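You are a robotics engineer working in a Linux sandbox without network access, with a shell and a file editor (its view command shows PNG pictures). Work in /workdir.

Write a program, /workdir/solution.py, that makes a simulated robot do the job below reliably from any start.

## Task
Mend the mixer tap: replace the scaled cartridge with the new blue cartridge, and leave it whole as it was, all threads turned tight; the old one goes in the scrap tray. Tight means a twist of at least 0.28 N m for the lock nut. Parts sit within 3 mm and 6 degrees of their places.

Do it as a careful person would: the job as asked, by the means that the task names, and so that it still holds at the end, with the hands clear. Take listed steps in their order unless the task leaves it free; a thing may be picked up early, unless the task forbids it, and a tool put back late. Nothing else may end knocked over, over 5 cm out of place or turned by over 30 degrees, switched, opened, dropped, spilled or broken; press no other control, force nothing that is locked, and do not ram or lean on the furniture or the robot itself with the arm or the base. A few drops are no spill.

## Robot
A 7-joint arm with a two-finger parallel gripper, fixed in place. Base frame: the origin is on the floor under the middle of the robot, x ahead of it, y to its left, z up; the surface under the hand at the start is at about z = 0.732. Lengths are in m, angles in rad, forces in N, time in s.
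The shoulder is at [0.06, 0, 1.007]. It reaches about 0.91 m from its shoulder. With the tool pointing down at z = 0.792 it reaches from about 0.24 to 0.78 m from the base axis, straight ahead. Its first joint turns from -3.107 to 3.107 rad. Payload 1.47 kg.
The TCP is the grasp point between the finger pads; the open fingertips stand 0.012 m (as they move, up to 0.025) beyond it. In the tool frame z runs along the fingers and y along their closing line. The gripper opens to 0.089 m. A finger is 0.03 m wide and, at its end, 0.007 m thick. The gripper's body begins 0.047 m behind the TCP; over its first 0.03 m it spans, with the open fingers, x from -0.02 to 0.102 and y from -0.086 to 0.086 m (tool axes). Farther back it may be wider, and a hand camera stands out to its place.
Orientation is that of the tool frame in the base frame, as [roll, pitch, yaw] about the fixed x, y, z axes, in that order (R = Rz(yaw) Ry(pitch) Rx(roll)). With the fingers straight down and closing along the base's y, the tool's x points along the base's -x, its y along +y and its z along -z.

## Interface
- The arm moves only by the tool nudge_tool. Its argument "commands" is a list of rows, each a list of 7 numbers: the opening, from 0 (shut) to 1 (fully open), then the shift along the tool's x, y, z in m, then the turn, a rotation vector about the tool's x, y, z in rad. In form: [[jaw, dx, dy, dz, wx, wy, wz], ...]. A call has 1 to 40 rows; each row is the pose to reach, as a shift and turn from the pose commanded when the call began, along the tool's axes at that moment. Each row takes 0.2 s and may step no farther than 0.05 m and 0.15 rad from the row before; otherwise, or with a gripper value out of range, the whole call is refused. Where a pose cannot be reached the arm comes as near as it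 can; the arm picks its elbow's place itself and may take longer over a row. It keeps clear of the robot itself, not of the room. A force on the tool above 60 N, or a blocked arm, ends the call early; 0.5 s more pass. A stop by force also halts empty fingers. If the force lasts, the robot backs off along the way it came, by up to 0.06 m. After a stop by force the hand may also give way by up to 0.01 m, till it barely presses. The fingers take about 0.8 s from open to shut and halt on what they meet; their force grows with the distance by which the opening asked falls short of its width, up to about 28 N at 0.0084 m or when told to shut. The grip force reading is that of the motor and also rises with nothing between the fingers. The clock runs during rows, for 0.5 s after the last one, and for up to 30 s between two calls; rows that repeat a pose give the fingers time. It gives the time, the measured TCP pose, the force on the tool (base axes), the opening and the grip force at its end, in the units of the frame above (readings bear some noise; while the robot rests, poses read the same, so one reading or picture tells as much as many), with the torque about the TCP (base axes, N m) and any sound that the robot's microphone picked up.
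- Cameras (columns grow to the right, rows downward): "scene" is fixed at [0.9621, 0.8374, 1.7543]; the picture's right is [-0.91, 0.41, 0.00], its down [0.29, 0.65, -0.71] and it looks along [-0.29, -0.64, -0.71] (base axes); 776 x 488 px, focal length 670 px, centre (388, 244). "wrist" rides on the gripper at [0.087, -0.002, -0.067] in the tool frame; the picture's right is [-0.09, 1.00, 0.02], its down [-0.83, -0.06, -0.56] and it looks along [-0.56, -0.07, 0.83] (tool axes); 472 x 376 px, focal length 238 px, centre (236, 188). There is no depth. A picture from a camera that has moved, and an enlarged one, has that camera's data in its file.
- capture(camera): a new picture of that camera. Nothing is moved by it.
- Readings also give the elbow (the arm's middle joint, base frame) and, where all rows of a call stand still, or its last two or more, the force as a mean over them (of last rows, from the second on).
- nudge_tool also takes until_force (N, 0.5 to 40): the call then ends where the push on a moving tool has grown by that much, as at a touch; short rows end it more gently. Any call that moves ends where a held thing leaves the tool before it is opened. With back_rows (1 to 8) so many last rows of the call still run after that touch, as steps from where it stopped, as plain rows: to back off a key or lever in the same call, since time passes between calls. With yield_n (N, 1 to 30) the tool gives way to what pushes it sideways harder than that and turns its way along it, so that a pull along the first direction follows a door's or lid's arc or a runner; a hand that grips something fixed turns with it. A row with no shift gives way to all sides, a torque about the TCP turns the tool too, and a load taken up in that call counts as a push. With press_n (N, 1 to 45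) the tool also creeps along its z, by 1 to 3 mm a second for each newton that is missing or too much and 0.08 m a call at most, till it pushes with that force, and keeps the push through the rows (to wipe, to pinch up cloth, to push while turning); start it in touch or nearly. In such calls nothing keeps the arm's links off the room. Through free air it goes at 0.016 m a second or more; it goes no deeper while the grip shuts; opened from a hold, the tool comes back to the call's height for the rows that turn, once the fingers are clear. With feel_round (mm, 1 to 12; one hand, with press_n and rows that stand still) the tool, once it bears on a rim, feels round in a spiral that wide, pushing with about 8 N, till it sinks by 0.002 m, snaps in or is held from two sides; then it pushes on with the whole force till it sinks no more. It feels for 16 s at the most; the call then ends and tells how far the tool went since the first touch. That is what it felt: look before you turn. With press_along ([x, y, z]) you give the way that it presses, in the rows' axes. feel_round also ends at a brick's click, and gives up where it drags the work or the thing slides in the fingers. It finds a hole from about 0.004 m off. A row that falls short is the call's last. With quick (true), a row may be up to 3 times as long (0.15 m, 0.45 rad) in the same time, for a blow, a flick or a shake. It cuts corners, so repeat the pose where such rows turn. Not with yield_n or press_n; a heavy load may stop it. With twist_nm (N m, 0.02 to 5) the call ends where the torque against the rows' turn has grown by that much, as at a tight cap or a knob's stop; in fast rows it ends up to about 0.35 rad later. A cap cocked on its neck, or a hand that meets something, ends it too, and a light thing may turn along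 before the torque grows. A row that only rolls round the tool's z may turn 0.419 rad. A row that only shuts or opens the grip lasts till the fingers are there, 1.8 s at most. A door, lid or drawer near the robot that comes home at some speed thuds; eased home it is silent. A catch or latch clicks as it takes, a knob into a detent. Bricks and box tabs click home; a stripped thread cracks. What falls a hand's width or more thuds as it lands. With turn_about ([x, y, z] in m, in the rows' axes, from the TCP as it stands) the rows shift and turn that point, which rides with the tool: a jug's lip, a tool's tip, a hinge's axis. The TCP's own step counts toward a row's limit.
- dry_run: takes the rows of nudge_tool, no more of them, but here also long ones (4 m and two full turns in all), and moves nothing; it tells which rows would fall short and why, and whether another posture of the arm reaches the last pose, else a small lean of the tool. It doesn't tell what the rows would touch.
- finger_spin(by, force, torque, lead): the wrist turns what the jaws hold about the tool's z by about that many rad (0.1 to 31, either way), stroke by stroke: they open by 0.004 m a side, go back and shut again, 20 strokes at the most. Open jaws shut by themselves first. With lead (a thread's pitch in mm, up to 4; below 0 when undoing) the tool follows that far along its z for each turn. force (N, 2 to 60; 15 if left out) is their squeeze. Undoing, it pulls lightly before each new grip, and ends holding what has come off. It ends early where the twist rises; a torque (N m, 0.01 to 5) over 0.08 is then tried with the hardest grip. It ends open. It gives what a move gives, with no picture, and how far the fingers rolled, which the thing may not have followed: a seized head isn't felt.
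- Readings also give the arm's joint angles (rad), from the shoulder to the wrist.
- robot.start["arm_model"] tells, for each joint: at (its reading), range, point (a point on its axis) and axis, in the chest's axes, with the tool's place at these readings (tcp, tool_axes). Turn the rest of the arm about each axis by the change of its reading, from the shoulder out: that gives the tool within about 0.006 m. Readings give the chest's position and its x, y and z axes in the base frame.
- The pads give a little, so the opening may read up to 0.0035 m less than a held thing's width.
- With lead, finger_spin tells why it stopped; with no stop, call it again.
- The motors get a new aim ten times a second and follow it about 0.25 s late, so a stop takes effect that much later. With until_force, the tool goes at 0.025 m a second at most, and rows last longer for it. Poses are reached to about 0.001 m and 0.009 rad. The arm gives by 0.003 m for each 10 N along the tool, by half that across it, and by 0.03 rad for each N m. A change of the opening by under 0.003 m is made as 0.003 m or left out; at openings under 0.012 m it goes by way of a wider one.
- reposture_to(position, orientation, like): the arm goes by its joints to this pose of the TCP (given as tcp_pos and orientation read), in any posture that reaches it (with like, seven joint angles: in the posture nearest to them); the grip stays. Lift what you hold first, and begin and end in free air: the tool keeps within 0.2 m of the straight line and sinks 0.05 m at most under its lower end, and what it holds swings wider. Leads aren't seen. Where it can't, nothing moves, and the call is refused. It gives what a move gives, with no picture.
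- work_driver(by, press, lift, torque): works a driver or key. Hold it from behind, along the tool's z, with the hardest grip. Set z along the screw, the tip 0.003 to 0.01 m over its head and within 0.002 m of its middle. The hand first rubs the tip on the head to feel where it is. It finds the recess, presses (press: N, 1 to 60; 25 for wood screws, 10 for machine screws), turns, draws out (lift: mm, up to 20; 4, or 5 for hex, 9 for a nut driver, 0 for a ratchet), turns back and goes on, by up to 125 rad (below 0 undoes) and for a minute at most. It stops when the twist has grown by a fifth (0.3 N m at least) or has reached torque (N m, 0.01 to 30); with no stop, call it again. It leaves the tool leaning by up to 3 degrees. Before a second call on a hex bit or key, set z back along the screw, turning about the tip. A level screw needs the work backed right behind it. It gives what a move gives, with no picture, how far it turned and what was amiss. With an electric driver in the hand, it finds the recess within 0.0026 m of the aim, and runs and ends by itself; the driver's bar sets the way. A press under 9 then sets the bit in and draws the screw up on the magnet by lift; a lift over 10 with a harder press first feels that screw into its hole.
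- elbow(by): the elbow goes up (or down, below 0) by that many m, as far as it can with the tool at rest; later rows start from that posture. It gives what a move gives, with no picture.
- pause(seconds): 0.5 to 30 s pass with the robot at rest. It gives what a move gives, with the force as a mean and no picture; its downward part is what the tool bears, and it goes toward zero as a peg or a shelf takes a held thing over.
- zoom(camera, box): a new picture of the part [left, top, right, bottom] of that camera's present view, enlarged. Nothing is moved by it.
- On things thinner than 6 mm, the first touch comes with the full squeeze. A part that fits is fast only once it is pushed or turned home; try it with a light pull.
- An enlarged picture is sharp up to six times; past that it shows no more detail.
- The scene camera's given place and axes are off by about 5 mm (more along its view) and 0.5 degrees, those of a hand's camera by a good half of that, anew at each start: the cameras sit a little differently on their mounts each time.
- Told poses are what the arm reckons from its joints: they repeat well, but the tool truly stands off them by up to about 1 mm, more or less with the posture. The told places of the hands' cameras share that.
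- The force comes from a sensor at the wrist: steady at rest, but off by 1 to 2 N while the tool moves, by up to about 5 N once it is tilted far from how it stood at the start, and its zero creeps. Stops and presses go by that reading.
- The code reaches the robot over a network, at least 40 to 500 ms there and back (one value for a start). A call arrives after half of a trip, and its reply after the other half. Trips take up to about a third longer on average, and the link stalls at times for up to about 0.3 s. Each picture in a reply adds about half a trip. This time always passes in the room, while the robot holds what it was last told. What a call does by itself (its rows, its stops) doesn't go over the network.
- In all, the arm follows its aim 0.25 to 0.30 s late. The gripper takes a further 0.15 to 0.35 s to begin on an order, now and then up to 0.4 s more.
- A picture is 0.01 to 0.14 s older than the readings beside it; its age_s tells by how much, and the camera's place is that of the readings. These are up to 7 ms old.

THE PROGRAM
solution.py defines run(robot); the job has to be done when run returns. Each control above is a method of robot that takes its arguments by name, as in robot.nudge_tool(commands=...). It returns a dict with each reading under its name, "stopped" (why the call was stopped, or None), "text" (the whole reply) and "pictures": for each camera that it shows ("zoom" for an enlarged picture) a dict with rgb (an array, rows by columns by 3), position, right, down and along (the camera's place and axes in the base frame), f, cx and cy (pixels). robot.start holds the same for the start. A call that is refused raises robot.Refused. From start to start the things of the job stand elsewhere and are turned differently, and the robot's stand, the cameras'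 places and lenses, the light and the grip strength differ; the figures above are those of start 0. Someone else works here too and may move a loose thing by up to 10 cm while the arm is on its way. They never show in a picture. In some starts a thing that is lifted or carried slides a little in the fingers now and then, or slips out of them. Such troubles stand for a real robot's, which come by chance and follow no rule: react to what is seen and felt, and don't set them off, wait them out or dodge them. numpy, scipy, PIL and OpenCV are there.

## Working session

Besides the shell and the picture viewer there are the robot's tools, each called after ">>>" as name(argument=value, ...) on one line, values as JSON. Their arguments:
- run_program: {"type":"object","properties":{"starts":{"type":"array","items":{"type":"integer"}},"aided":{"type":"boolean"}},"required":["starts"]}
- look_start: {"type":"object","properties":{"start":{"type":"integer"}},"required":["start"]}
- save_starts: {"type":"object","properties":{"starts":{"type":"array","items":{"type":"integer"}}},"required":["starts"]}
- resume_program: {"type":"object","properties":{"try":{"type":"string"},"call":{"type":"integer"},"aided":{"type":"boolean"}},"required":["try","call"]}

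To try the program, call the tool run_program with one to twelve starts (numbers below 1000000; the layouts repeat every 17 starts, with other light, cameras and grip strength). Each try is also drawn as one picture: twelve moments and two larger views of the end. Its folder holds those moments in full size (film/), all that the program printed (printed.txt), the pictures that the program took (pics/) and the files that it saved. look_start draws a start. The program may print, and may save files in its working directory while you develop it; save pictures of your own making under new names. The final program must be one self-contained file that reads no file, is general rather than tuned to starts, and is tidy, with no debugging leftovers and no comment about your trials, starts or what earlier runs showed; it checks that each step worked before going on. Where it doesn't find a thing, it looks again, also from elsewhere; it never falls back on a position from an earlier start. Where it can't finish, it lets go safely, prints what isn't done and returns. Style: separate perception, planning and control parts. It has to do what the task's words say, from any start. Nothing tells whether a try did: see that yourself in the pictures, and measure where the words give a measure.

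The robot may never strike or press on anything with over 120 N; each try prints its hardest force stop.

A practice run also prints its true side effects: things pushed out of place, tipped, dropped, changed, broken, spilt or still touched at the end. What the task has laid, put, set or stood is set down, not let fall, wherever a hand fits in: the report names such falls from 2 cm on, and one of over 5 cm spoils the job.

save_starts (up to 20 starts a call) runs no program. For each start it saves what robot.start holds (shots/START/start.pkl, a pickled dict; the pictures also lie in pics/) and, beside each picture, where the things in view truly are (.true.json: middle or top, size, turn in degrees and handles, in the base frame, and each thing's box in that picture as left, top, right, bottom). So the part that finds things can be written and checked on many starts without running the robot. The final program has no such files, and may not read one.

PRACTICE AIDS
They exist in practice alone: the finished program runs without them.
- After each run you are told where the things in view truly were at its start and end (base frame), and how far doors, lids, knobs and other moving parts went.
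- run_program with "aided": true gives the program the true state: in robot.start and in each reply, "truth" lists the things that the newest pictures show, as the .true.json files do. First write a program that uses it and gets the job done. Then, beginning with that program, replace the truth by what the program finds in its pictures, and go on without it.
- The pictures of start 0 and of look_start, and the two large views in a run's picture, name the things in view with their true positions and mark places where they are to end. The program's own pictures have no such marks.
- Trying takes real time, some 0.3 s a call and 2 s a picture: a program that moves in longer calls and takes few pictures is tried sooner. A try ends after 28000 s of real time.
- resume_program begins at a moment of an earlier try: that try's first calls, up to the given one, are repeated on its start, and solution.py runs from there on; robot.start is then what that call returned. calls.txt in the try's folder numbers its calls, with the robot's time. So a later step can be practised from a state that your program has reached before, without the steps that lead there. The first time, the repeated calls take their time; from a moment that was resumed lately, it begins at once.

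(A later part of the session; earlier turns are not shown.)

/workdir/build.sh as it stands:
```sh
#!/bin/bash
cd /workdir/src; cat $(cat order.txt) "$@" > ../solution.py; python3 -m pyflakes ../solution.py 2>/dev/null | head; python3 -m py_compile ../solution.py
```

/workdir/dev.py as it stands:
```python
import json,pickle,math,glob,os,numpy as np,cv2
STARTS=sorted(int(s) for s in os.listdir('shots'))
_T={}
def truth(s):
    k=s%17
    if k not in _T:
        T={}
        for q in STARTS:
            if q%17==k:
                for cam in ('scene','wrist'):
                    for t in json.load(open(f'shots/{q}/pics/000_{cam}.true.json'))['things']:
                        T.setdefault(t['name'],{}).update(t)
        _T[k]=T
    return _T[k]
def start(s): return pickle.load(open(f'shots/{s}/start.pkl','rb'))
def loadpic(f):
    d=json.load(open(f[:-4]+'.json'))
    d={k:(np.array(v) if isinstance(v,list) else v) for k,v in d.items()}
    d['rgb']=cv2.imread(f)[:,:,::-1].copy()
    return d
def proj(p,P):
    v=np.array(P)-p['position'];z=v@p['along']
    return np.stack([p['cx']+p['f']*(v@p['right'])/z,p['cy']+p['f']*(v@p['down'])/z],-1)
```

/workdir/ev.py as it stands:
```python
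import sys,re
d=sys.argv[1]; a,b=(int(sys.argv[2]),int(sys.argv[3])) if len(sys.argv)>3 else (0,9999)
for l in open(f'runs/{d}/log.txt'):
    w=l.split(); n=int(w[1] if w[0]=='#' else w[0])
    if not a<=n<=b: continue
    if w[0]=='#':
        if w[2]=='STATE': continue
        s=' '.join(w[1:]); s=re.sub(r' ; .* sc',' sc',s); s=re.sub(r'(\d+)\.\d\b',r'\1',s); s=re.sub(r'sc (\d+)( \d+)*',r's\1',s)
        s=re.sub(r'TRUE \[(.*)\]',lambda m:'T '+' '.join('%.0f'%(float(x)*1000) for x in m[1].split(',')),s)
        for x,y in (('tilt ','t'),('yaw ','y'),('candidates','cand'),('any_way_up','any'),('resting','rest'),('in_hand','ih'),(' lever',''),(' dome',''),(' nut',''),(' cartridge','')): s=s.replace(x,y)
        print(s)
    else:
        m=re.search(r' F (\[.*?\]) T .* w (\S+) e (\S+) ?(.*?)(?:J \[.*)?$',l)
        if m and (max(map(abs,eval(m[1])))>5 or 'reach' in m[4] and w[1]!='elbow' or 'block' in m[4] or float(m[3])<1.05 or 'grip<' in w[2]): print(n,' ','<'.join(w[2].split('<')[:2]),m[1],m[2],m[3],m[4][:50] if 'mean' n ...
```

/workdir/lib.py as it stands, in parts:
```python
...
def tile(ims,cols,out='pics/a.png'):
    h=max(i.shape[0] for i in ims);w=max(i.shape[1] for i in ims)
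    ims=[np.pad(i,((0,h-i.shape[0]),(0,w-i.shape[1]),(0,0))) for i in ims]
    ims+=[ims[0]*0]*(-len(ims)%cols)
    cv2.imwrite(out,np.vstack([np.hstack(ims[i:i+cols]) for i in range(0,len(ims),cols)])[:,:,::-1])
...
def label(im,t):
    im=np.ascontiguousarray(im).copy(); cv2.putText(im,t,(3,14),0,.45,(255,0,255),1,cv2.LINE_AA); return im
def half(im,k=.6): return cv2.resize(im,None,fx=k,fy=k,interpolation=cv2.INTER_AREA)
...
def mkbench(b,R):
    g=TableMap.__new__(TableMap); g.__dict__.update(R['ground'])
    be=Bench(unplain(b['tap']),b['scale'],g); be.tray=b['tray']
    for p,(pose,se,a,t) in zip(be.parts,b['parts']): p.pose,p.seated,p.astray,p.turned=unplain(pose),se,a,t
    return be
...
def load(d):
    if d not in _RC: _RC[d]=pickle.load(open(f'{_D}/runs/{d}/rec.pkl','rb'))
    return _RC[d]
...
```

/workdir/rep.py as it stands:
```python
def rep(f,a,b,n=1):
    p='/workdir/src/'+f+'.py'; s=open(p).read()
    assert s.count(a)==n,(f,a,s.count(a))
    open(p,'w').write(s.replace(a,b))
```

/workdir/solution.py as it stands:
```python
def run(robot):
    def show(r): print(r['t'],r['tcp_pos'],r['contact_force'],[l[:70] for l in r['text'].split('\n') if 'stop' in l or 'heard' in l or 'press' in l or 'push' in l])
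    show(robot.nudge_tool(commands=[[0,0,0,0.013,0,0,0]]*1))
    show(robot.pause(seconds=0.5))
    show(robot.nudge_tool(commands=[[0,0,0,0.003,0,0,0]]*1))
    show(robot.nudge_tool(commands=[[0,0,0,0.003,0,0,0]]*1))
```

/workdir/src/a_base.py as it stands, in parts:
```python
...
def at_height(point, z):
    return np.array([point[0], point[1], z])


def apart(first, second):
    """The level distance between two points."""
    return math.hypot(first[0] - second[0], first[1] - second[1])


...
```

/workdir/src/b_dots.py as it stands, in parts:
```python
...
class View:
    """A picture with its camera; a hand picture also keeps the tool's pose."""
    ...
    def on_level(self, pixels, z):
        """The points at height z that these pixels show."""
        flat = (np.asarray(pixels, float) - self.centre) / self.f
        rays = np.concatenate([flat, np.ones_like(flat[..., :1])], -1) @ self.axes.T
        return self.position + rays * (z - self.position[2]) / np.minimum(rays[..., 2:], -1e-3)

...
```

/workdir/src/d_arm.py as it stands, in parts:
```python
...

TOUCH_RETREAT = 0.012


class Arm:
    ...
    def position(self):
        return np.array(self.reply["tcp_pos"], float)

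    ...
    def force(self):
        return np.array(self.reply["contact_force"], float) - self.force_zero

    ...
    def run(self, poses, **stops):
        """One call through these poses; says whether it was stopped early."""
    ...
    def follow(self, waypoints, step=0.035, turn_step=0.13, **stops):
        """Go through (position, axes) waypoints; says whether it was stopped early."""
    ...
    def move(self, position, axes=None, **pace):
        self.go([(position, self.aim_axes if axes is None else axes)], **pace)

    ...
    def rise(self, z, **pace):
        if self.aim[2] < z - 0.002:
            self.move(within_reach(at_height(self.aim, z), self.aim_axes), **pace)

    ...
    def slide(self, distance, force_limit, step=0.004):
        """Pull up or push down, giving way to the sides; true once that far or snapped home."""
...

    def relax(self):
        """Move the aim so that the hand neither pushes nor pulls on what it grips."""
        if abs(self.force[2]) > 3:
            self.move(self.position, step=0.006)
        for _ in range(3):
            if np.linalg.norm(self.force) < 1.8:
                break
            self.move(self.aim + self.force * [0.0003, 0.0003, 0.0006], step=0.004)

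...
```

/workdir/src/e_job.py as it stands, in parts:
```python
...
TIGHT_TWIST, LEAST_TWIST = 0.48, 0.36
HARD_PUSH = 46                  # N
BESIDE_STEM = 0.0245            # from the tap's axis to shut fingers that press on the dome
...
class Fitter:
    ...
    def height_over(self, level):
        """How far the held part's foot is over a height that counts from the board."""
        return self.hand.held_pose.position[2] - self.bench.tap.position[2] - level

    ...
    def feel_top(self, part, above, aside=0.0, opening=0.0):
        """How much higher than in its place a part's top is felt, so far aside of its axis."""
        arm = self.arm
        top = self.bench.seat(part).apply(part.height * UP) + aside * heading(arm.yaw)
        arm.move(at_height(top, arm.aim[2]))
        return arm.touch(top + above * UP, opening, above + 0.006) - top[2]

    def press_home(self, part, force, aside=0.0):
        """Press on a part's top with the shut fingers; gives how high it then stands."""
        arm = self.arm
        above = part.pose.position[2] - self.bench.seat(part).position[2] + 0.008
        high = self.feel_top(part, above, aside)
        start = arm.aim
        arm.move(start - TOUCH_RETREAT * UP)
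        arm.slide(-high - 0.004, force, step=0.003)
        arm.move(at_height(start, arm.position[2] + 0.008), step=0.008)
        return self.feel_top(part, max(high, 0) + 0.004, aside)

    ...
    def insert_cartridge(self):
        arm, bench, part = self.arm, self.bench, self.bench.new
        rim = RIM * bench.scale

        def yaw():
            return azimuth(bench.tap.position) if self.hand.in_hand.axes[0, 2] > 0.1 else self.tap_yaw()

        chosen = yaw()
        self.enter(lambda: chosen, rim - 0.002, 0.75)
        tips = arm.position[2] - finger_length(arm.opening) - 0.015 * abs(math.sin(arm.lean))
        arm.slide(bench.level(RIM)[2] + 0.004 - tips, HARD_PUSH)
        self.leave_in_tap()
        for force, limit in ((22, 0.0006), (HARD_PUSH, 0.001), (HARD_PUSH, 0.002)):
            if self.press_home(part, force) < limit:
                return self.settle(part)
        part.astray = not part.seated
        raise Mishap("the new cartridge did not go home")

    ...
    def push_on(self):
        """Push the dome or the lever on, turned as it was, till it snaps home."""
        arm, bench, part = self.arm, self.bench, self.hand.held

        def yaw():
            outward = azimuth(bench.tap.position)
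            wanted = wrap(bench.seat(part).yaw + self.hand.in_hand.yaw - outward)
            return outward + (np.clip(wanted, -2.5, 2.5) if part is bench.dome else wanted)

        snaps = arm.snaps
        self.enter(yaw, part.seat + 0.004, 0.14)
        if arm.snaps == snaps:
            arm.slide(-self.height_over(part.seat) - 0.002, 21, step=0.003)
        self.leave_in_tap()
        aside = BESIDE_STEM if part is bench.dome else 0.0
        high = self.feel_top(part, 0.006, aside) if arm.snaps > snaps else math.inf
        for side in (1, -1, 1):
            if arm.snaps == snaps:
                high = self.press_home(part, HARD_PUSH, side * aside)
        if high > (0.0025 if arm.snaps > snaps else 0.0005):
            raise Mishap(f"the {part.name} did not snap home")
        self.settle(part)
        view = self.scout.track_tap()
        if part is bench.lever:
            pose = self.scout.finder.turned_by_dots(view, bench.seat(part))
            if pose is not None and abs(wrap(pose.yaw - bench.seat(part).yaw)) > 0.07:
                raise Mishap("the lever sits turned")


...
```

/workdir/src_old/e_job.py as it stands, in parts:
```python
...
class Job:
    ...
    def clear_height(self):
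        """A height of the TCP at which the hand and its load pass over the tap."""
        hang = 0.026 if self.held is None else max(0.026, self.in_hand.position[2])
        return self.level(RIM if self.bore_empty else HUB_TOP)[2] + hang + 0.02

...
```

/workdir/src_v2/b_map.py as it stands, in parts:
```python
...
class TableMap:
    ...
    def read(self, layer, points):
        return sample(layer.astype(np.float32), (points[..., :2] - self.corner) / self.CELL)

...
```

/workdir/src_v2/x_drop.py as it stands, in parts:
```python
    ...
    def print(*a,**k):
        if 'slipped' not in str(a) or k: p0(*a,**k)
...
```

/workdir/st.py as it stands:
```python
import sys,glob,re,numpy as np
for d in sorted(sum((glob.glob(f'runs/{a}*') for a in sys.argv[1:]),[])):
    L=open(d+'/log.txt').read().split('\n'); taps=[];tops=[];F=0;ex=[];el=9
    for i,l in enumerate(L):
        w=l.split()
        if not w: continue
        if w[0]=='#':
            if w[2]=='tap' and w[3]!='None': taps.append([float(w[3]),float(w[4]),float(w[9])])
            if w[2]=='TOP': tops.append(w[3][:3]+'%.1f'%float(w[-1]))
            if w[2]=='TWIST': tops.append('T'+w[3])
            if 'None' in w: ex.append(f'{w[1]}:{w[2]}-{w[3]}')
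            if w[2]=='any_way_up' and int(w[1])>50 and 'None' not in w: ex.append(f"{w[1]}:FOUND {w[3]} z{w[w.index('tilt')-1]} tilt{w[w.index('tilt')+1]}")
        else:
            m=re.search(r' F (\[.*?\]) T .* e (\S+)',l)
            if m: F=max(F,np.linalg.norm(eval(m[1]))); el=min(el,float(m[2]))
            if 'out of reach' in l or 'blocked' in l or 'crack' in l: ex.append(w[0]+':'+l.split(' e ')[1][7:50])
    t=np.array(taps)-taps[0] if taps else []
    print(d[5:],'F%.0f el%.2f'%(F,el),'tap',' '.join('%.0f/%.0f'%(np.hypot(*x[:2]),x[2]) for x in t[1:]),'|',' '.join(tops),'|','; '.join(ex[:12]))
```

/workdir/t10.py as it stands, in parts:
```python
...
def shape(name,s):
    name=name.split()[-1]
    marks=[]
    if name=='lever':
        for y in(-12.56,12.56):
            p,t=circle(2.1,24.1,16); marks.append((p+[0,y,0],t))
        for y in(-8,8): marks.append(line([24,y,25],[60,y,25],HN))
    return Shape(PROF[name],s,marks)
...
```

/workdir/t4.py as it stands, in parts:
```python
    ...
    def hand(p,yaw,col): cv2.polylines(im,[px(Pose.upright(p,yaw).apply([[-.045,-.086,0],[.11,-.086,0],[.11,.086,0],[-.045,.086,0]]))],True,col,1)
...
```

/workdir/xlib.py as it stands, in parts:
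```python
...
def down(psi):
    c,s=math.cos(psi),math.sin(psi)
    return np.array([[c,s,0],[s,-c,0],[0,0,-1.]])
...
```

```bash
cd /workdir && cat > sn2.py <<'E'
import glob,re,sys
for f in sorted(glob.glob('runs/0[34][1-3]_start*/log.txt')):
    L=open(f).read().split('\n'); out=[]
    for l in L:
        m=re.search(r'^(\d+) nudge (\S+) .* p \[(.*?)\] F \[(.*?)\]',l)
        if m and m[2].startswith('slide<insert_c'): out.append(round(float(m[4].split(',')[2])))
        m=re.match(r'# \d+ TOP new cartridge (\S+)',l)
        if m: out.append('T%.1f'%float(m[1]))
    if out: print(f[5:17],*out)
E
python3 sn2.py
```

```text
031_start0/l 6 11 14 15 15 19 19 20 20 20 19 20 T9.5 T-0.4
031_start200 3 7 7 9 9 9 9 8 9 9 9 T3.9 T-0.2
031_start202 6 10 10 14 15 14 14 14 15 14 14 T4.6 T0.3
031_start205 2 3 3 3 3 3 3 2 3 T2.8 T-0.3
031_start208 6 12 12 13 18 19 18 18 18 18 19 18 T3.7 T-0.1
031_start211 6 10 16 21 23 23 28 32 32 32 32 32 32 33 33 33 T2.4 T2.3 T2.3 T0.1
032_start300 6 7 9 11 11 11 11 11 11 10 10 T2.7 T0.3
032_start301 2 7 12 16 16 19 22 21 21 21 21 22 22 22 T5.3 T4.4 T4.6 T-0.0
032_start302 3 3 5 5 5 4 4 5 5 5 T4.0 T0.0
032_start303 6 8 8 11 11 11 11 11 12 11 11 T5.7 T-0.2
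032_start304 4 4 6 6 6 6 6 6 T8.0 T-0.9
032_start305 6 10 10 12 15 14 14 14 14 14 14 T5.3 T0.1
032_start306 5 5 6 6 7 6 6 6 6 7 6 T3.8 T0.1
032_start307 4 3 5 5 4 5 5 5 5 5 T5.3 T-0.0
032_start309 2 3 2 3 2 2 3 3 3 2 T3.3 T0.1
032_start310 6 11 16 20 23 23 28 32 33 34 34 34 34 34 35 T8.3 T8.2 T8.1 T0.4
032_start311 1 1 1 1 2 1 1 2 T-0.3 T-0.2
043_start320 6 11 15 20 21 21 27 28 28 28 28 28 28 28 28 T6.0 T6.0 T6.1 T0.1
043_start321 3 4 4 4 4 4 4 4 4 T4.2 T0.1
043_start322 6 10 11 11 16 17 17 17 17 17 18 17 18 T1.5 T0.3
043_start323 6 10 10 13 13 13 14 14 14 14 14 14 T3.9 T-0.3
043_start324 6 9 12 12 17 17 17 17 17 17 18 17 T6.4 T0.3
043_start326 5 5 7 7 7 7 7 7 7 7 T7.4 T-0.2
043_start327 1 1 1 2 1 2 2 2 2 T-0.3 T-0.1
043_start328 2 7 11 13 13 18 19 18 19 19 19 20 19 T8.7 T0.3
043_start329 5 9 12 13 15 19 19 18 18 19 19 18 18 T5.0 T-0.4
043_start330 6 6 8 8 9 9 9 8 9 9 9 11 T-0.0 T0.1
043_start331 4 5 6 7 7 8 8 8 8 8 8 T3.7 T-0.2
043_start332 5 9 14 17 16 20 24 23 23 24 23 24 23 23 23 T2.2 T1.3 T1.2 T0.2
```

```bash
cd /workdir && python3 - <<'E'
from rep import rep
rep('src/d_arm.py','''TOUCH_RETREAT = 0.012
''','''TOUCH_RETREAT = 0.012
STEADY_PUSH = 34    # N
''')
rep('src/d_arm.py','''    def relax(self):''','''    def press(self, distance, force):
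        """Push down. The last of a hard push comes at once: an arm that lags far is stopped."""
        through = self.slide(-distance, min(force, STEADY_PUSH), step=0.003)
        if not through and STEADY_PUSH < self.force[2] < force:
            more = (self.position[2] - self.aim[2]) * (force / self.force[2] - 1)
            self.run([(self.aim - 0.85 * more * UP, self.aim_axes)])

    def relax(self):''')
rep('src/e_job.py','''HARD_PUSH = 46                  # N''','''LIGHT_PUSH, FIRM_PUSH, HARD_PUSH = 21, 46, 54''')
rep('src/e_job.py','''        arm.move(at_height(top, arm.aim[2]))
''','''        if apart(top, arm.aim) > 0.005:
            arm.rise(self.hand.clear_height())
        arm.move(at_height(top, arm.aim[2]))
''')
rep('src/e_job.py','''        arm.slide(-high - 0.004, force, step=0.003)
        arm.move(at_height(start, arm.position[2] + 0.008), step=0.008)
''','''        arm.press(high + 0.004, force)
        arm.follow([(at_height(start, arm.position[2] + 0.008), arm.aim_axes)], step=0.012)
''')
rep('src/e_job.py','''0.004 - tips, HARD_PUSH)''','''0.004 - tips, FIRM_PUSH)''')
rep('src/e_job.py','''((22, 0.0006), (HARD''','''((LIGHT_PUSH, 0.0006), (HARD''')
rep('src/e_job.py','''            arm.slide(-self.height_over(part.seat) - 0.002, 21, step=0.003)''','''            arm.press(self.height_over(part.seat) + 0.002, LIGHT_PUSH)''')
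E
python3 mkres.py 043_start331:6 043_start320:4:1; cat t25.py
```

```text
043_start331 call 388
043_start320 call 271
from lib import *
from t20 import planner,rel
import glob,time
suppress=lambda *a:__import__("contextlib").nullcontext(); import lib; lib.suppress=suppress
for d in sorted(glob.glob('runs/03[12]*')):
    d=d[5:]; R=load(d); be=mkbench(next(s for s in R['states'] if s['step']==3)['bench'],R); P=planner(R,be); out=[]; t0=time.time()
    for p,tilt,lean in ((be.dome,math.pi,0),(be.dome,math.pi,.96),(be.dome,-math.pi/2,-.62),(be.new,math.pi/2,0.3),(be.new,-math.pi/2,0),(be.lever,math.pi,0),(be.lever,math.pi,.96)):
        pose=Pose(np.array([.3,0,.76]),tool_axes(0,tilt)@turn([math.pi,0,0])@turn([0,0,math.pi])); ax=tool_axes(0,lean); ih=Pose(P.grip_point(p,pose,ax),ax).inverse()*pose
        try:
            if p.handle and quarter_turns(ih)%2: a,b=laying_path(p,ih); s,y=P.regrip_spot(p,a,b[::3])
            else: s,y=P.parking_spot(p,ih)
            out.append('q%d d%.2f r%.2f o%.0f;'%(quarter_turns(ih),apart(s,be.tap.position),radius(s),math.degrees(y-azimuth(s))))
        except Failure: out.append('NONE;')
    print(d[9:],' '.join(out),'%.1fs'%(time.time()-t0))Traceback (most recent call last):
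  File "<stdin>", line 2, in <module>
  File "/workdir/rep.py", line 2, in rep
    p='/workdir/src/'+f+'.py'; s=open(p).read()
                                 ~~~~^^^
FileNotFoundError: [Errno 2] No such file or directory: '/workdir/src/src/d_arm.py.py'
```

```bash
cd /workdir && python3 - <<'E'
from rep import rep
rep('d_arm','''TOUCH_RETREAT = 0.012
''','''TOUCH_RETREAT = 0.012
STEADY_PUSH = 34    # N
''')
rep('d_arm','''    def relax(self):''','''    def press(self, distance, force):
        """Push down. The last of a hard push comes at once: an arm that lags far is stopped."""
        through = self.slide(-distance, min(force, STEADY_PUSH), step=0.003)
        if not through and STEADY_PUSH < self.force[2] < force:
            more = (self.position[2] - self.aim[2]) * (force / self.force[2] - 1)
            self.run([(self.aim - 0.85 * more * UP, self.aim_axes)])

    def relax(self):''')
rep('e_job','''HARD_PUSH = 46                  # N''','''LIGHT_PUSH, FIRM_PUSH, HARD_PUSH = 21, 46, 54''')
rep('e_job','''        arm.move(at_height(top, arm.aim[2]))
''','''        if apart(top, arm.aim) > 0.005:
            arm.rise(self.hand.clear_height())
        arm.move(at_height(top, arm.aim[2]))
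''')
rep('e_job','''        arm.slide(-high - 0.004, force, step=0.003)
        arm.move(at_height(start, arm.position[2] + 0.008), step=0.008)
''','''        arm.press(high + 0.004, force)
        arm.follow([(at_height(start, arm.position[2] + 0.008), arm.aim_axes)], step=0.012)
''')
rep('e_job','''0.004 - tips, HARD_PUSH)''','''0.004 - tips, FIRM_PUSH)''')
rep('e_job','''((22, 0.0006), (HARD''','''((LIGHT_PUSH, 0.0006), (HARD''')
rep('e_job','''            arm.slide(-self.height_over(part.seat) - 0.002, 21, step=0.003)''','''            arm.press(self.height_over(part.seat) + 0.002, LIGHT_PUSH)''')
E
python3 mkres.py 043_start331:6 043_start320:4:1; sed -i "s#runs/03\[12\]\*#runs/043*#" t25.py; cat lib.py; head -12 t20.py
```

```text
043_start331 call 388
043_start320 call 271
import os,pickle
from dev import *
_D=os.path.dirname(os.path.abspath(__file__))
for _f in open(_D+'/src/order.txt').read().split():
    exec(compile(open(f'{_D}/src/{_f}').read(),_f,'exec'))
np.set_printoptions(precision=4,suppress=True,linewidth=200)
def mkview(d):
    v=View.__new__(View); v.__dict__.update(d)
    if v.rgb.ndim<3: v.rgb=cv2.imdecode(v.rgb,1)
    return v
def tile(ims,cols,out='pics/a.png'):
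    h=max(i.shape[0] for i in ims);w=max(i.shape[1] for i in ims)
    ims=[np.pad(i,((0,h-i.shape[0]),(0,w-i.shape[1]),(0,0))) for i in ims]
    ims+=[ims[0]*0]*(-len(ims)%cols)
    cv2.imwrite(out,np.vstack([np.hstack(ims[i:i+cols]) for i in range(0,len(ims),cols)])[:,:,::-1])
def recs(d):
    R=pickle.load(open(f'{_D}/runs/{d}/rec.pkl','rb'))
    for r in R['rec']: r['view']=mkview(r['view']); r['guess']=Pose(*r['guess']); r['run']=d
    return R['rec']
def label(im,t):
    im=np.ascontiguousarray(im).copy(); cv2.putText(im,t,(3,14),0,.45,(255,0,255),1,cv2.LINE_AA); return im
def half(im,k=.6): return cv2.resize(im,None,fx=k,fy=k,interpolation=cv2.INTER_AREA)
def draw(v,sh,pose,k=1,im=None,col=(255,0,255)):
    p,t=sh.outline(pose.inverse().apply(v.position))
    if im is None: im=cv2.resize(v.rgb,None,fx=k,fy=k,interpolation=cv2.INTER_AREA if k<1 else cv2.INTER_CUBIC)
    for q in (v.project(pose.apply(p))+.5)*k-.5: cv2.circle(im,tuple(np.int32(np.round(np.clip(q,-999,9999)*16))),8,col,-1,cv2.LINE_AA,4)
    return im
def unplain(x,bench=None):
    if isinstance(x,tuple) and x and isinstance(x[0],str):
        if x[0]=='View': return mkview(dict(x[1]))
        if x[0]=='Pose': return Pose(x[1].copy(),x[2].copy())
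        if x[0]=='Part': return next(p for p in bench.parts if p.name==x[1])
    if isinstance(x,list): return [unplain(y,bench) for y in x]
    return x
def mkbench(b,R):
    g=TableMap.__new__(TableMap); g.__dict__.update(R['ground'])
    be=Bench(unplain(b['tap']),b['scale'],g); be.tray=b['tray']
    for p,(pose,se,a,t) in zip(be.parts,b['parts']): p.pose,p.seated,p.astray,p.turned=unplain(pose),se,a,t
    return be
_RC={}
def load(d):
    if d not in _RC: _RC[d]=pickle.load(open(f'{_D}/runs/{d}/rec.pkl','rb'))
    return _RC[d]
def calls(d,fn=None,ns=None):
    R=load(d)
    for r in R['rec']:
        if (fn is None or r['fn']==fn) and (ns is None or r['n'] in ns):
            be=mkbench(r['bench'],R); yield r['n'],be,unplain(r['args'],be),unplain(r['res'],be)
def show(p): return 'None' if p is None else '%.1f %.1f %.1f tilt %.1f yaw %.1f'%(*p.position*1000,math.degrees(p.tilt),math.degrees(p.yaw))
def picfile(d,n):
    import glob
    ns=[int(l.split()[0]) for l in open(f'{_D}/runs/{d}/calls.txt') if l.split()[-1] in('zoom','capture')]
    fs=sorted((f for f in glob.glob(f'{_D}/runs/{d}/pics/*.png') if '/000_' not in f),key=lambda f:int(os.path.basename(f).split('_')[0]))
    return fs[ns.index(n)-len(ns)]
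def pic(d,n): return cv2.imread(picfile(d,n))[:,:,::-1].copy()
from lib import *
import glob,time,sys
def planner(R,be):
    keep=be.new.pose; be.new.pose=keep or be.tap; P=Planner(be); be.new.pose=keep; P.from_unknown=R['plan'][0]; return P
def rel(be,p): return (be.tap.inverse().apply(p)[:2]*1000).round().astype(int)
if __name__=='__main__':
  for d in sorted(glob.glob('runs/03[12]*')):
    d=d[5:]; R=load(d); be=mkbench(R['states'][0]['bench'],R); P=planner(R,be); out=[]; t0=time.time()
    for p in (be.lever,be.dome,be.nut):
        ax=tool_axes(be.tap.yaw); ih=Pose(P.grip_point(p,p.pose,ax),ax).inverse()*p.pose; p.pose=None; p.seated=False
        s,y=P.parking_spot(p,ih); p.pose=holding_pose(p,ih,s,y)*ih
        out.append('%s r%.2f o%.0f'%(rel(be,s),radius(s),math.degrees(y-azimuth(s))))
```

>>> resume_program(try="043_start331", call=388)

```text
start 331: the program ran to its end; ended at 727 s after 130 calls; force stops 0; side effects: none; picture: runs/047_start331/film.png
truly, at the start (base frame, m): blue cartridge middle [0.442, 0.524, 0.788], turned 47.0 degrees; cover dome middle [0.521, 0.357, 0.871], turned -134.0 degrees; tap lever middle [0.497, 0.38, 0.896], turned -134.0 degrees; scrap tray top [0.619, 0.142, 0.751], turned -33.0 degrees; mixer tap leaflet middle [0.281, 0.274, 0.869], turned 123.0 degrees; mixer tap middle [0.499, 0.378, 0.804], turned -134.0 degrees; green work board middle [0.542, 0.382, 0.742], turned 123.0 degrees
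truly, at the end (base frame, m): cover dome middle [0.521, 0.357, 0.871], turned -133.0 degrees; tap lever middle [0.497, 0.38, 0.896], turned -133.0 degrees; scaled cartridge middle [0.618, 0.142, 0.791], turned 104.0 degrees; scrap tray top [0.619, 0.142, 0.751], turned -33.0 degrees; scrap tray middle [0.619, 0.142, 0.758], turned -33.0 degrees; mixer tap middle [0.499, 0.378, 0.804], turned -134.0 degrees; mixer tap leaflet middle [0.281, 0.274, 0.869], turned 123.0 degrees; green work board middle [0.542, 0.382, 0.742], turned 123.0 degrees
The tap is mended.
```

```bash
cd /workdir && python3 st.py 047; python3 ev.py 047_start331 405 520 | cut -c1-120; python3 t25.py
```

```text
047_start331 F54 el1.18 tap 1/-0 1/-0 1/-0 | dom1.0 dom-0.2 lev1.4 lev0.3 | 
405 tap 520 356 747 t0 y136 s57
407 ih 0 -0 26 t179 y-7 s74
411 ih 0 -0 26 t179 y-7 s75
412 CONTACT [0.2223 0.2362 0.4834] 0.0391
414   slide<press [-0.7, -1.6, 7.7] 0.0488 1.2431  
415   slide<press [-1.0, -1.4, 11.7] 0.0488 1.2431  
416   slide<press [-0.1, -1.1, 15.1] 0.0488 1.244  
417   slide<press [-0.6, -0.4, 17.3] 0.0484 1.244  
418   slide<press [-0.7, -1.6, 21.5] 0.0484 1.244  
420 ih 0 -0 25 t179 y-7 s62
429 TOP 1.0188
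432   slide<press [-1.1, -1.3, 8.0] 0.0 1.247  
433   slide<press [-1.5, -1.3, 12.1] 0.0 1.2469  
434   slide<press [-0.9, -1.0, 15.4] 0.0 1.248  
435   slide<press [-2.1, -1.8, 18.2] 0.0 1.248  
436   slide<press [-2.4, -1.7, 22.2] 0.0 1.2481  
437   slide<press [-1.7, -1.3, 25.7] 0.0 1.2489  
438   slide<press [-2.0, -1.0, 29.6] 0.0 1.2491  
439   slide<press [-1.3, -0.8, 33.1] 0.0 1.25  
440   slide<press [-1.1, -1.9, 35.7] 0.0 1.2502  
441   press<press_home [-8.5, -9.2, 52.1] 0.0 1.2502 heard: snap 
448 TOP -0.1812
451 tap 521 356 747 t0 y136 s55
451 approach [-67. 0. 0.]
455 rest 610 294 746 t0 y-39 s80
458 rest 610 294 746 t0 y-39 s76
460 rest 610 294 746 t0 y-38 s72
461   set_opening<grip [-0.3, -0.6, -0.5] 0.0432 1.186  
466 ih -0 -0 28 t179 y-0 s73
469 tap 521 356 747 t0 y136 s50
471 ih -0 -0 28 t179 y-0 s69
475 ih -0 -0 28 t179 y-0 s70
479 CONTACT [-0.096 -0.186 0.5231] 0.0725
481   slide<press [-1.3, -2.0, 8.0] 0.0432 1.2462  
482   slide<press [-2.2, -1.7, 11.8] 0.0432 1.247  
483   slide<press [-0.5, -0.7, 15.7] 0.0432 1.2471  
484   slide<press [-0.5, 0.1, 17.7] 0.0432 1.2481  
485   slide<press [0.1, -1.5, 17.7] 0.0432 1.247  
487 ih -0 -0 25 t179 y-0 s68
496 TOP 1
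499   slide<press [-0.5, -1.4, 7.6] 0.0 1.25  
500   slide<press [-0.9, -2.3, 11.6] 0.0 1.25  
501   slide<press [-1.1, -2.1, 15.6] 0.0 1.2511  
502   slide<press [0.0, -1.7, 19.2] 0.0 1.2522  
503   slide<press [-0.6, -2.8, 22.4] 0.0 1.2522  
504   slide<press [-0.5, -2.5, 25.0] 0.0 1.2522 heard: snap 
511 TOP 0
514 tap 521 356 747 t0 y135 s56
518 rest old 617 141 750 t0 y13 s72
320 q2 d0.37 r0.49 o-135; NONE; q0 d0.37 r0.49 o-135; q1 d0.25 r0.69 o-45; q-1 d0.29 r0.66 o90; q2 d0.14 r0.68 o68; q1 d0.49 r0.50 o90; 5.4s
321 q2 d0.17 r0.63 o-90; q1 d0.21 r0.66 o-90; q0 d0.17 r0.63 o-90; q1 d0.16 r0.65 o-90; q-1 d0.17 r0.66 o90; q2 d0.14 r0.63 o-90; q1 d0.09 r0.60 o-90; 4.9s
322 q2 d0.34 r0.63 o90; NONE; q0 d0.36 r0.64 o90; q1 d0.28 r0.65 o90; q-1 d0.28 r0.65 o-90; q2 d0.34 r0.63 o90; q1 d0.45 r0.67 o-112; 3.8s
323 q2 d0.36 r0.67 o-68; q1 d0.25 r0.64 o90; q0 d0.36 r0.67 o-68; q1 d0.19 r0.67 o-68; q-1 d0.20 r0.66 o90; q2 d0.13 r0.66 o68; q1 d0.10 r0.69 o-112; 4.3s
324 q2 d0.40 r0.47 o-112; q1 d0.25 r0.64 o90; q0 d0.21 r0.61 o68; q1 d0.39 r0.46 o-135; q-1 d0.39 r0.46 o45; q2 d0.40 r0.47 o-112; q1 d0.48 r0.42 o68; 3.6s
326 q2 d0.16 r0.68 o68; q1 d0.42 r0.59 o-112; q0 d0.16 r0.68 o68; q1 d0.21 r0.69 o-68; q-1 d0.21 r0.69 o112; q2 d0.29 r0.58 o-90; q1 d0.17 r0.56 o90; 4.6s
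327 q2 d0.42 r0.43 o-90; NONE; q0 d0.42 r0.43 o-90; q1 d0.19 r0.71 o-68; q-1 d0.29 r0.66 o-90; q2 d0.15 r0.68 o68; q1 d0.13 r0.70 o-112; 3.2s
328 q2 d0.40 r0.62 o90; NONE; q0 d0.42 r0.63 o90; q1 d0.30 r0.65 o-90; q-1 d0.30 r0.65 o90; q2 d0.40 r0.62 o90; q1 d0.55 r0.60 o-90; 3.6s
329 q2 d0.38 r0.58 o90; NONE; q0 d0.35 r0.57 o90; q1 d0.28 r0.56 o-112; q-1 d0.27 r0.55 o68; q2 d0.29 r0.57 o90; q1 d0.16 r0.62 o90; 3.3s
330 q2 d0.39 r0.48 o-112; NONE; q0 d0.39 r0.48 o-112; q1 d0.39 r0.48 o-135; q-1 d0.35 r0.49 o22; q2 d0.39 r0.48 o-112; q1 d0.48 r0.48 o90; 4.1s
331 q2 d0.37 r0.46 o-90; q1 d0.28 r0.60 o68; q0 d0.37 r0.46 o-90; q1 d0.18 r0.66 o-68; q-1 d0.19 r0.64 o90; q2 d0.16 r0.68 o68; q1 d0.11 r0.70 o-112; 4.7s
332 q2 d0.38 r0.48 o-112; NONE; q0 d0.39 r0.48 o-112; q1 d0.38 r0.47 o-135; q-1 d0.34 r0.49 o23; q2 d0.21 r0.60 o68; q1 d0.15 r0.62 o90; 4.5s
```

```bash
cd /workdir && cat > t27.py <<'E'
from lib import *
import glob,sys
ims=[]
for d in sorted(glob.glob('runs/%s*'%sys.argv[1])):
    d=d[5:]; R=load(d); be=mkbench(R['states'][0]['bench'],R); g=be.ground
    v=View(R['pics']['scene']); im=v.rgb.copy()
    px=np.moveaxis(np.indices(im.shape[:2])[::-1],0,-1)
    P=v.on_level(px,g.board_z-0.008)
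    m=g.read(g.bare,P)>0.5
    m&=(np.abs(P[...,:2]-g.corner-0.6)<0.6).all(-1)
    e=m^ndimage.binary_erosion(m,iterations=2); im[e]=(255,0,255)
    ims.append(label(half(im,.62),d))
tile(ims,3)
E
python3 t27.py 043
```

```text
(no output)
```

View /workdir/pics/a.png

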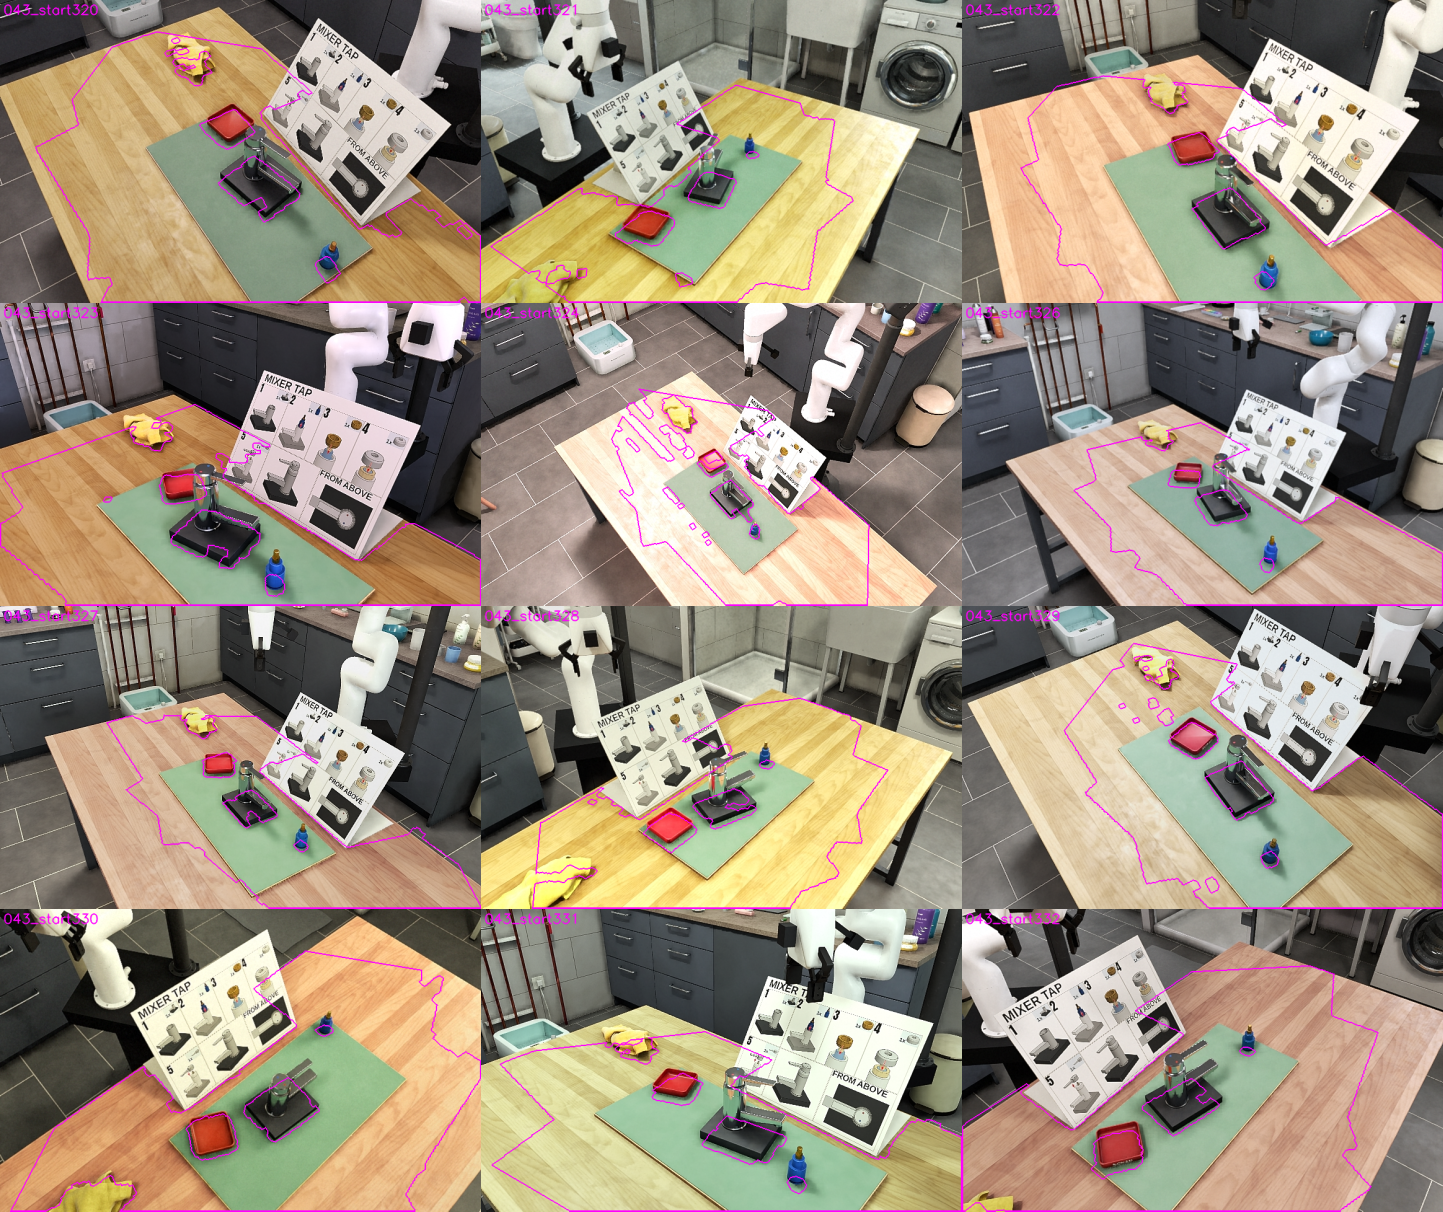

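```bash
cd /workdir && sed -i 's/^DROP_P=.*/DROP_P=0.35/; s/^SEED,NDROP=.*/SEED,NDROP=0,1/' src/x_drop.py && ./build.sh x_dev.py x_drop.py
```

```text
(no output)
```

>>> run_program(starts=[333,334,335,336,337,338,339,340], aided=true)

```text
start 333: the program ran to its end; ended at 964 s after 421 calls; force stops 0; side effects: none; picture: runs/048_start333/film.png
truly, at the start (base frame, m): blue cartridge middle [0.342, 0.667, 0.778], turned 169.0 degrees; cover dome middle [0.456, 0.48, 0.863], turned -153.0 degrees; tap lever middle [0.44, 0.511, 0.888], turned -153.0 degrees; scrap tray top [0.542, 0.291, 0.741], turned -32.0 degrees; face cloth middle [0.665, -0.012, 0.746], its own corners [[0.62, -0.047, 0.731], [0.578, 0.05, 0.746], [0.609, 0.099, 0.757], [0.689, -0.139, 0.731]], 29% lying open
truly, at the end (base frame, m): blue cartridge middle [0.44, 0.594, 0.77], turned -92.0 degrees; lock nut middle [0.286, 0.578, 0.747], turned -32.0 degrees; cover dome middle [0.591, 0.184, 0.753], turned 154.0 degrees; tap lever middle [0.607, 0.408, 0.75], turned 40.0 degrees; scaled cartridge middle [0.542, 0.292, 0.782], turned 125.0 degrees; scrap tray top [0.542, 0.292, 0.741], turned -32.0 degrees; mixer tap middle [0.442, 0.509, 0.795], turned -153.0 degrees; scrap tray middle [0.542, 0.292, 0.748], turned -32.0 degrees; green work board middle [0.457, 0.51, 0.732], turned 126.0 degrees; mixer tap leaflet middle [0.228, 0.353, 0.86], turned 124.0 degrees
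223 mishap: the fingers did not get round the nut 
231 mishap: the fingers did not get round the nut 
239 mishap: the fingers did not get round the nut 
247 mishap: the fingers did not get round the nut 
257 mishap: the fingers did not get round the nut 
Stopped: the new cartridge was not found. Not done: insert the new cartridge; screw the lock nut tight; push on the dome; push on the lever.

start 334: the program ran to its end; ended at 421 s after 206 calls; force stops 0; side effects: none; picture: runs/048_start334/film.png
truly, at the start (base frame, m): blue cartridge middle [0.655, 0.139, 0.778], turned 59.0 degrees; cover dome middle [0.609, -0.033, 0.86], turned -174.0 degrees; tap lever middle [0.606, 0.0, 0.884], turned -174.0 degrees; scrap tray top [0.593, -0.213, 0.743], turned -27.0 degrees; mixer tap leaflet middle [0.371, -0.068, 0.861], turned 87.0 degrees; mixer tap middle [0.606, -0.003, 0.794], turned -174.0 degrees; scrap tray middle [0.593, -0.213, 0.75], turned -27.0 degrees; green work board middle [0.646, -0.018, 0.734], turned 89.0 degrees
truly, at the end (base frame, m): blue cartridge middle [0.655, 0.139, 0.778], turned 59.0 degrees; lock nut middle [0.609, -0.033, 0.854], turned -174.0 degrees; cover dome middle [0.722, -0.03, 0.749], turned 6.0 degrees; tap lever middle [0.711, -0.172, 0.751], turned -12.0 degrees; scaled cartridge middle [0.609, -0.033, 0.848], turned -174.0 degrees; scrap tray top [0.593, -0.213, 0.743], turned -27.0 degrees; mixer tap middle [0.606, -0.003, 0.794], turned -174.0 degrees; green work board middle [0.646, -0.018, 0.734], turned 89.0 degrees; scrap tray middle [0.593, -0.213, 0.75], turned -27.0 degrees; mixer tap leaflet middle [0.371, -0.068, 0.861], turned 87.0 degrees
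117 mishap: the fingers did not get round the dome 
135 mishap: the fingers did not get round the dome 
143 mishap: the dome is not where it was 
161 mishap: the fingers did not get round the dome 
169 mishap: the dome is not where it was 
187 mishap: the fingers did not get round the dome 
Stopped: the fingers did not get round the dome. Not done: take off the dome; unscrew the lock nut; put the old cartridge in the tray; insert the new cartridge; screw the lock nut tight; push on the dome; push on the lever.

start 335: the program ran to its end; ended at 957 s after 541 calls; force stops 0; side effects: none; picture: runs/048_start335/film.png
truly, at the start (base frame, m): blue cartridge middle [0.046, 0.688, 0.791], turned 46.0 degrees; cover dome middle [0.274, 0.573, 0.878], turned -121.0 degrees; tap lever middle [0.244, 0.591, 0.904], turned -121.0 degrees; scrap tray top [0.459, 0.425, 0.753], turned 70.0 degrees
truly, at the end (base frame, m): cover dome middle [0.275, 0.575, 0.878], turned -121.0 degrees; tap lever middle [0.245, 0.593, 0.904], turned -121.0 degrees; scaled cartridge middle [0.459, 0.424, 0.795], turned 137.0 degrees; scrap tray top [0.459, 0.426, 0.753], turned 70.0 degrees; scrap tray middle [0.459, 0.426, 0.76], turned 70.0 degrees; mixer tap leaflet middle [0.13, 0.394, 0.872], turned 145.0 degrees; mixer tap middle [0.247, 0.592, 0.808], turned -121.0 degrees; green work board middle [0.288, 0.605, 0.744], turned 147.0 degrees; face cloth middle [0.665, 0.189, 0.757], its own corners [[0.636, 0.14, 0.742], [0.562, 0.216, 0.758], [0.575, 0.273, 0.768], [0.733, 0.078, 0.742]], 29% lying open
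The tap is mended.

start 336: the program ran to its end; ended at 369 s after 133 calls; force stops 0; side effects: none; picture: runs/048_start336/film.png
truly, at the start (base frame, m): blue cartridge middle [0.145, 0.644, 0.771], turned -44.0 degrees; cover dome middle [0.44, 0.545, 0.857], turned -137.0 degrees; tap lever middle [0.417, 0.57, 0.883], turned -137.0 degrees; scrap tray top [0.576, 0.423, 0.733], turned -99.0 degrees; mixer tap leaflet middle [0.328, 0.328, 0.853], turned 145.0 degrees
truly, at the end (base frame, m): blue cartridge middle [0.145, 0.644, 0.771], turned -44.0 degrees; cover dome middle [0.44, 0.545, 0.857], turned -137.0 degrees; tap lever middle [0.345, 0.584, 0.767], turned 156.0 degrees; scaled cartridge middle [0.441, 0.545, 0.845], turned -136.0 degrees; scrap tray top [0.576, 0.423, 0.733], turned -99.0 degrees; mixer tap middle [0.418, 0.568, 0.788], turned -137.0 degrees; mixer tap leaflet middle [0.328, 0.328, 0.853], turned 145.0 degrees; green work board middle [0.435, 0.597, 0.725], turned 145.0 degrees; scrap tray middle [0.576, 0.423, 0.74], turned -99.0 degrees
Stopped: the lever was not found. Not done: take off the lever; take off the dome; unscrew the lock nut; put the old cartridge in the tray; insert the new cartridge; screw the lock nut tight; push on the dome; push on the lever.

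start 337: the program ran to its end; ended at 296 s after 192 calls; force stops 0; side effects: none; picture: runs/048_start337/film.png
truly, at the start (base frame, m): blue cartridge middle [0.223, 0.634, 0.779], turned -7.0 degrees; cover dome middle [0.431, 0.461, 0.868], turned -121.0 degrees; tap lever middle [0.4, 0.479, 0.895], turned -121.0 degrees; scrap tray top [0.539, 0.305, 0.74], turned -34.0 degrees; mixer tap leaflet middle [0.245, 0.308, 0.859], turned 136.0 degrees
truly, at the end (base frame, m): 
Stopped: the place of the nut is out of reach. Not done: unscrew the lock nut; put the old cartridge in the tray; insert the new cartridge; screw the lock nut tight; push on the dome; push on the lever.

start 338: the simulator could not run this start; take another

start 339: the program ran to its end; ended at 1323 s after 773 calls; force stops 0; side effects: none; picture: runs/048_start339/film.png
truly, at the start (base frame, m): blue cartridge middle [0.366, 0.657, 0.776], turned -77.0 degrees; cover dome middle [0.469, 0.497, 0.854], turned -139.0 degrees; tap lever middle [0.448, 0.521, 0.877], turned -139.0 degrees; scrap tray top [0.581, 0.294, 0.741], turned 27.0 degrees; mixer tap leaflet middle [0.313, 0.331, 0.86], turned 132.0 degrees; mixer tap middle [0.45, 0.519, 0.791], turned -139.0 degrees
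truly, at the end (base frame, m): cover dome middle [0.472, 0.5, 0.854], turned -177.0 degrees; tap lever middle [0.451, 0.524, 0.877], turned -139.0 degrees; scaled cartridge middle [0.581, 0.295, 0.78], turned 119.0 degrees; scrap tray top [0.581, 0.294, 0.741], turned 27.0 degrees; mixer tap leaflet middle [0.313, 0.331, 0.86], turned 132.0 degrees; scrap tray middle [0.581, 0.294, 0.748], turned 27.0 degrees; mixer tap middle [0.453, 0.522, 0.791], turned -138.0 degrees; green work board middle [0.495, 0.528, 0.732], turned 129.0 degrees
80 mishap: the fingers did not get round the lever 
90 mishap: the fingers did not get round the lever 
100 mishap: the fingers did not get round the lever 
110 mishap: the fingers did not get round the lever 
370 mishap: the fingers did not get round the new cartridge 
653 mishap: the fingers did not get round the lever 
719 mishap: the lever is not where it was 
The tap is mended.

start 340: the program ran to its end; ended at 814 s after 535 calls; force stops 0; side effects: none; picture: runs/048_start340/film.png
truly, at the start (base frame, m): blue cartridge middle [0.641, 0.292, 0.785], turned -80.0 degrees; cover dome middle [0.646, 0.092, 0.873], turned -165.0 degrees; tap lever middle [0.637, 0.126, 0.899], turned -165.0 degrees; scrap tray top [0.588, -0.082, 0.746], turned 64.0 degrees; mixer tap leaflet middle [0.377, 0.151, 0.865], turned 91.0 degrees
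truly, at the end (base frame, m): cover dome middle [0.647, 0.092, 0.873], turned -145.0 degrees; tap lever middle [0.637, 0.127, 0.899], turned -165.0 degrees; scaled cartridge middle [0.588, -0.081, 0.788], turned 82.0 degrees; scrap tray top [0.588, -0.082, 0.746], turned 64.0 degrees; scrap tray middle [0.588, -0.082, 0.752], turned 64.0 degrees; mixer tap leaflet middle [0.377, 0.151, 0.865], turned 91.0 degrees; mixer tap middle [0.638, 0.124, 0.802], turned -165.0 degrees; green work board middle [0.647, 0.132, 0.737], turned 89.0 degrees
The tap is mended.
```

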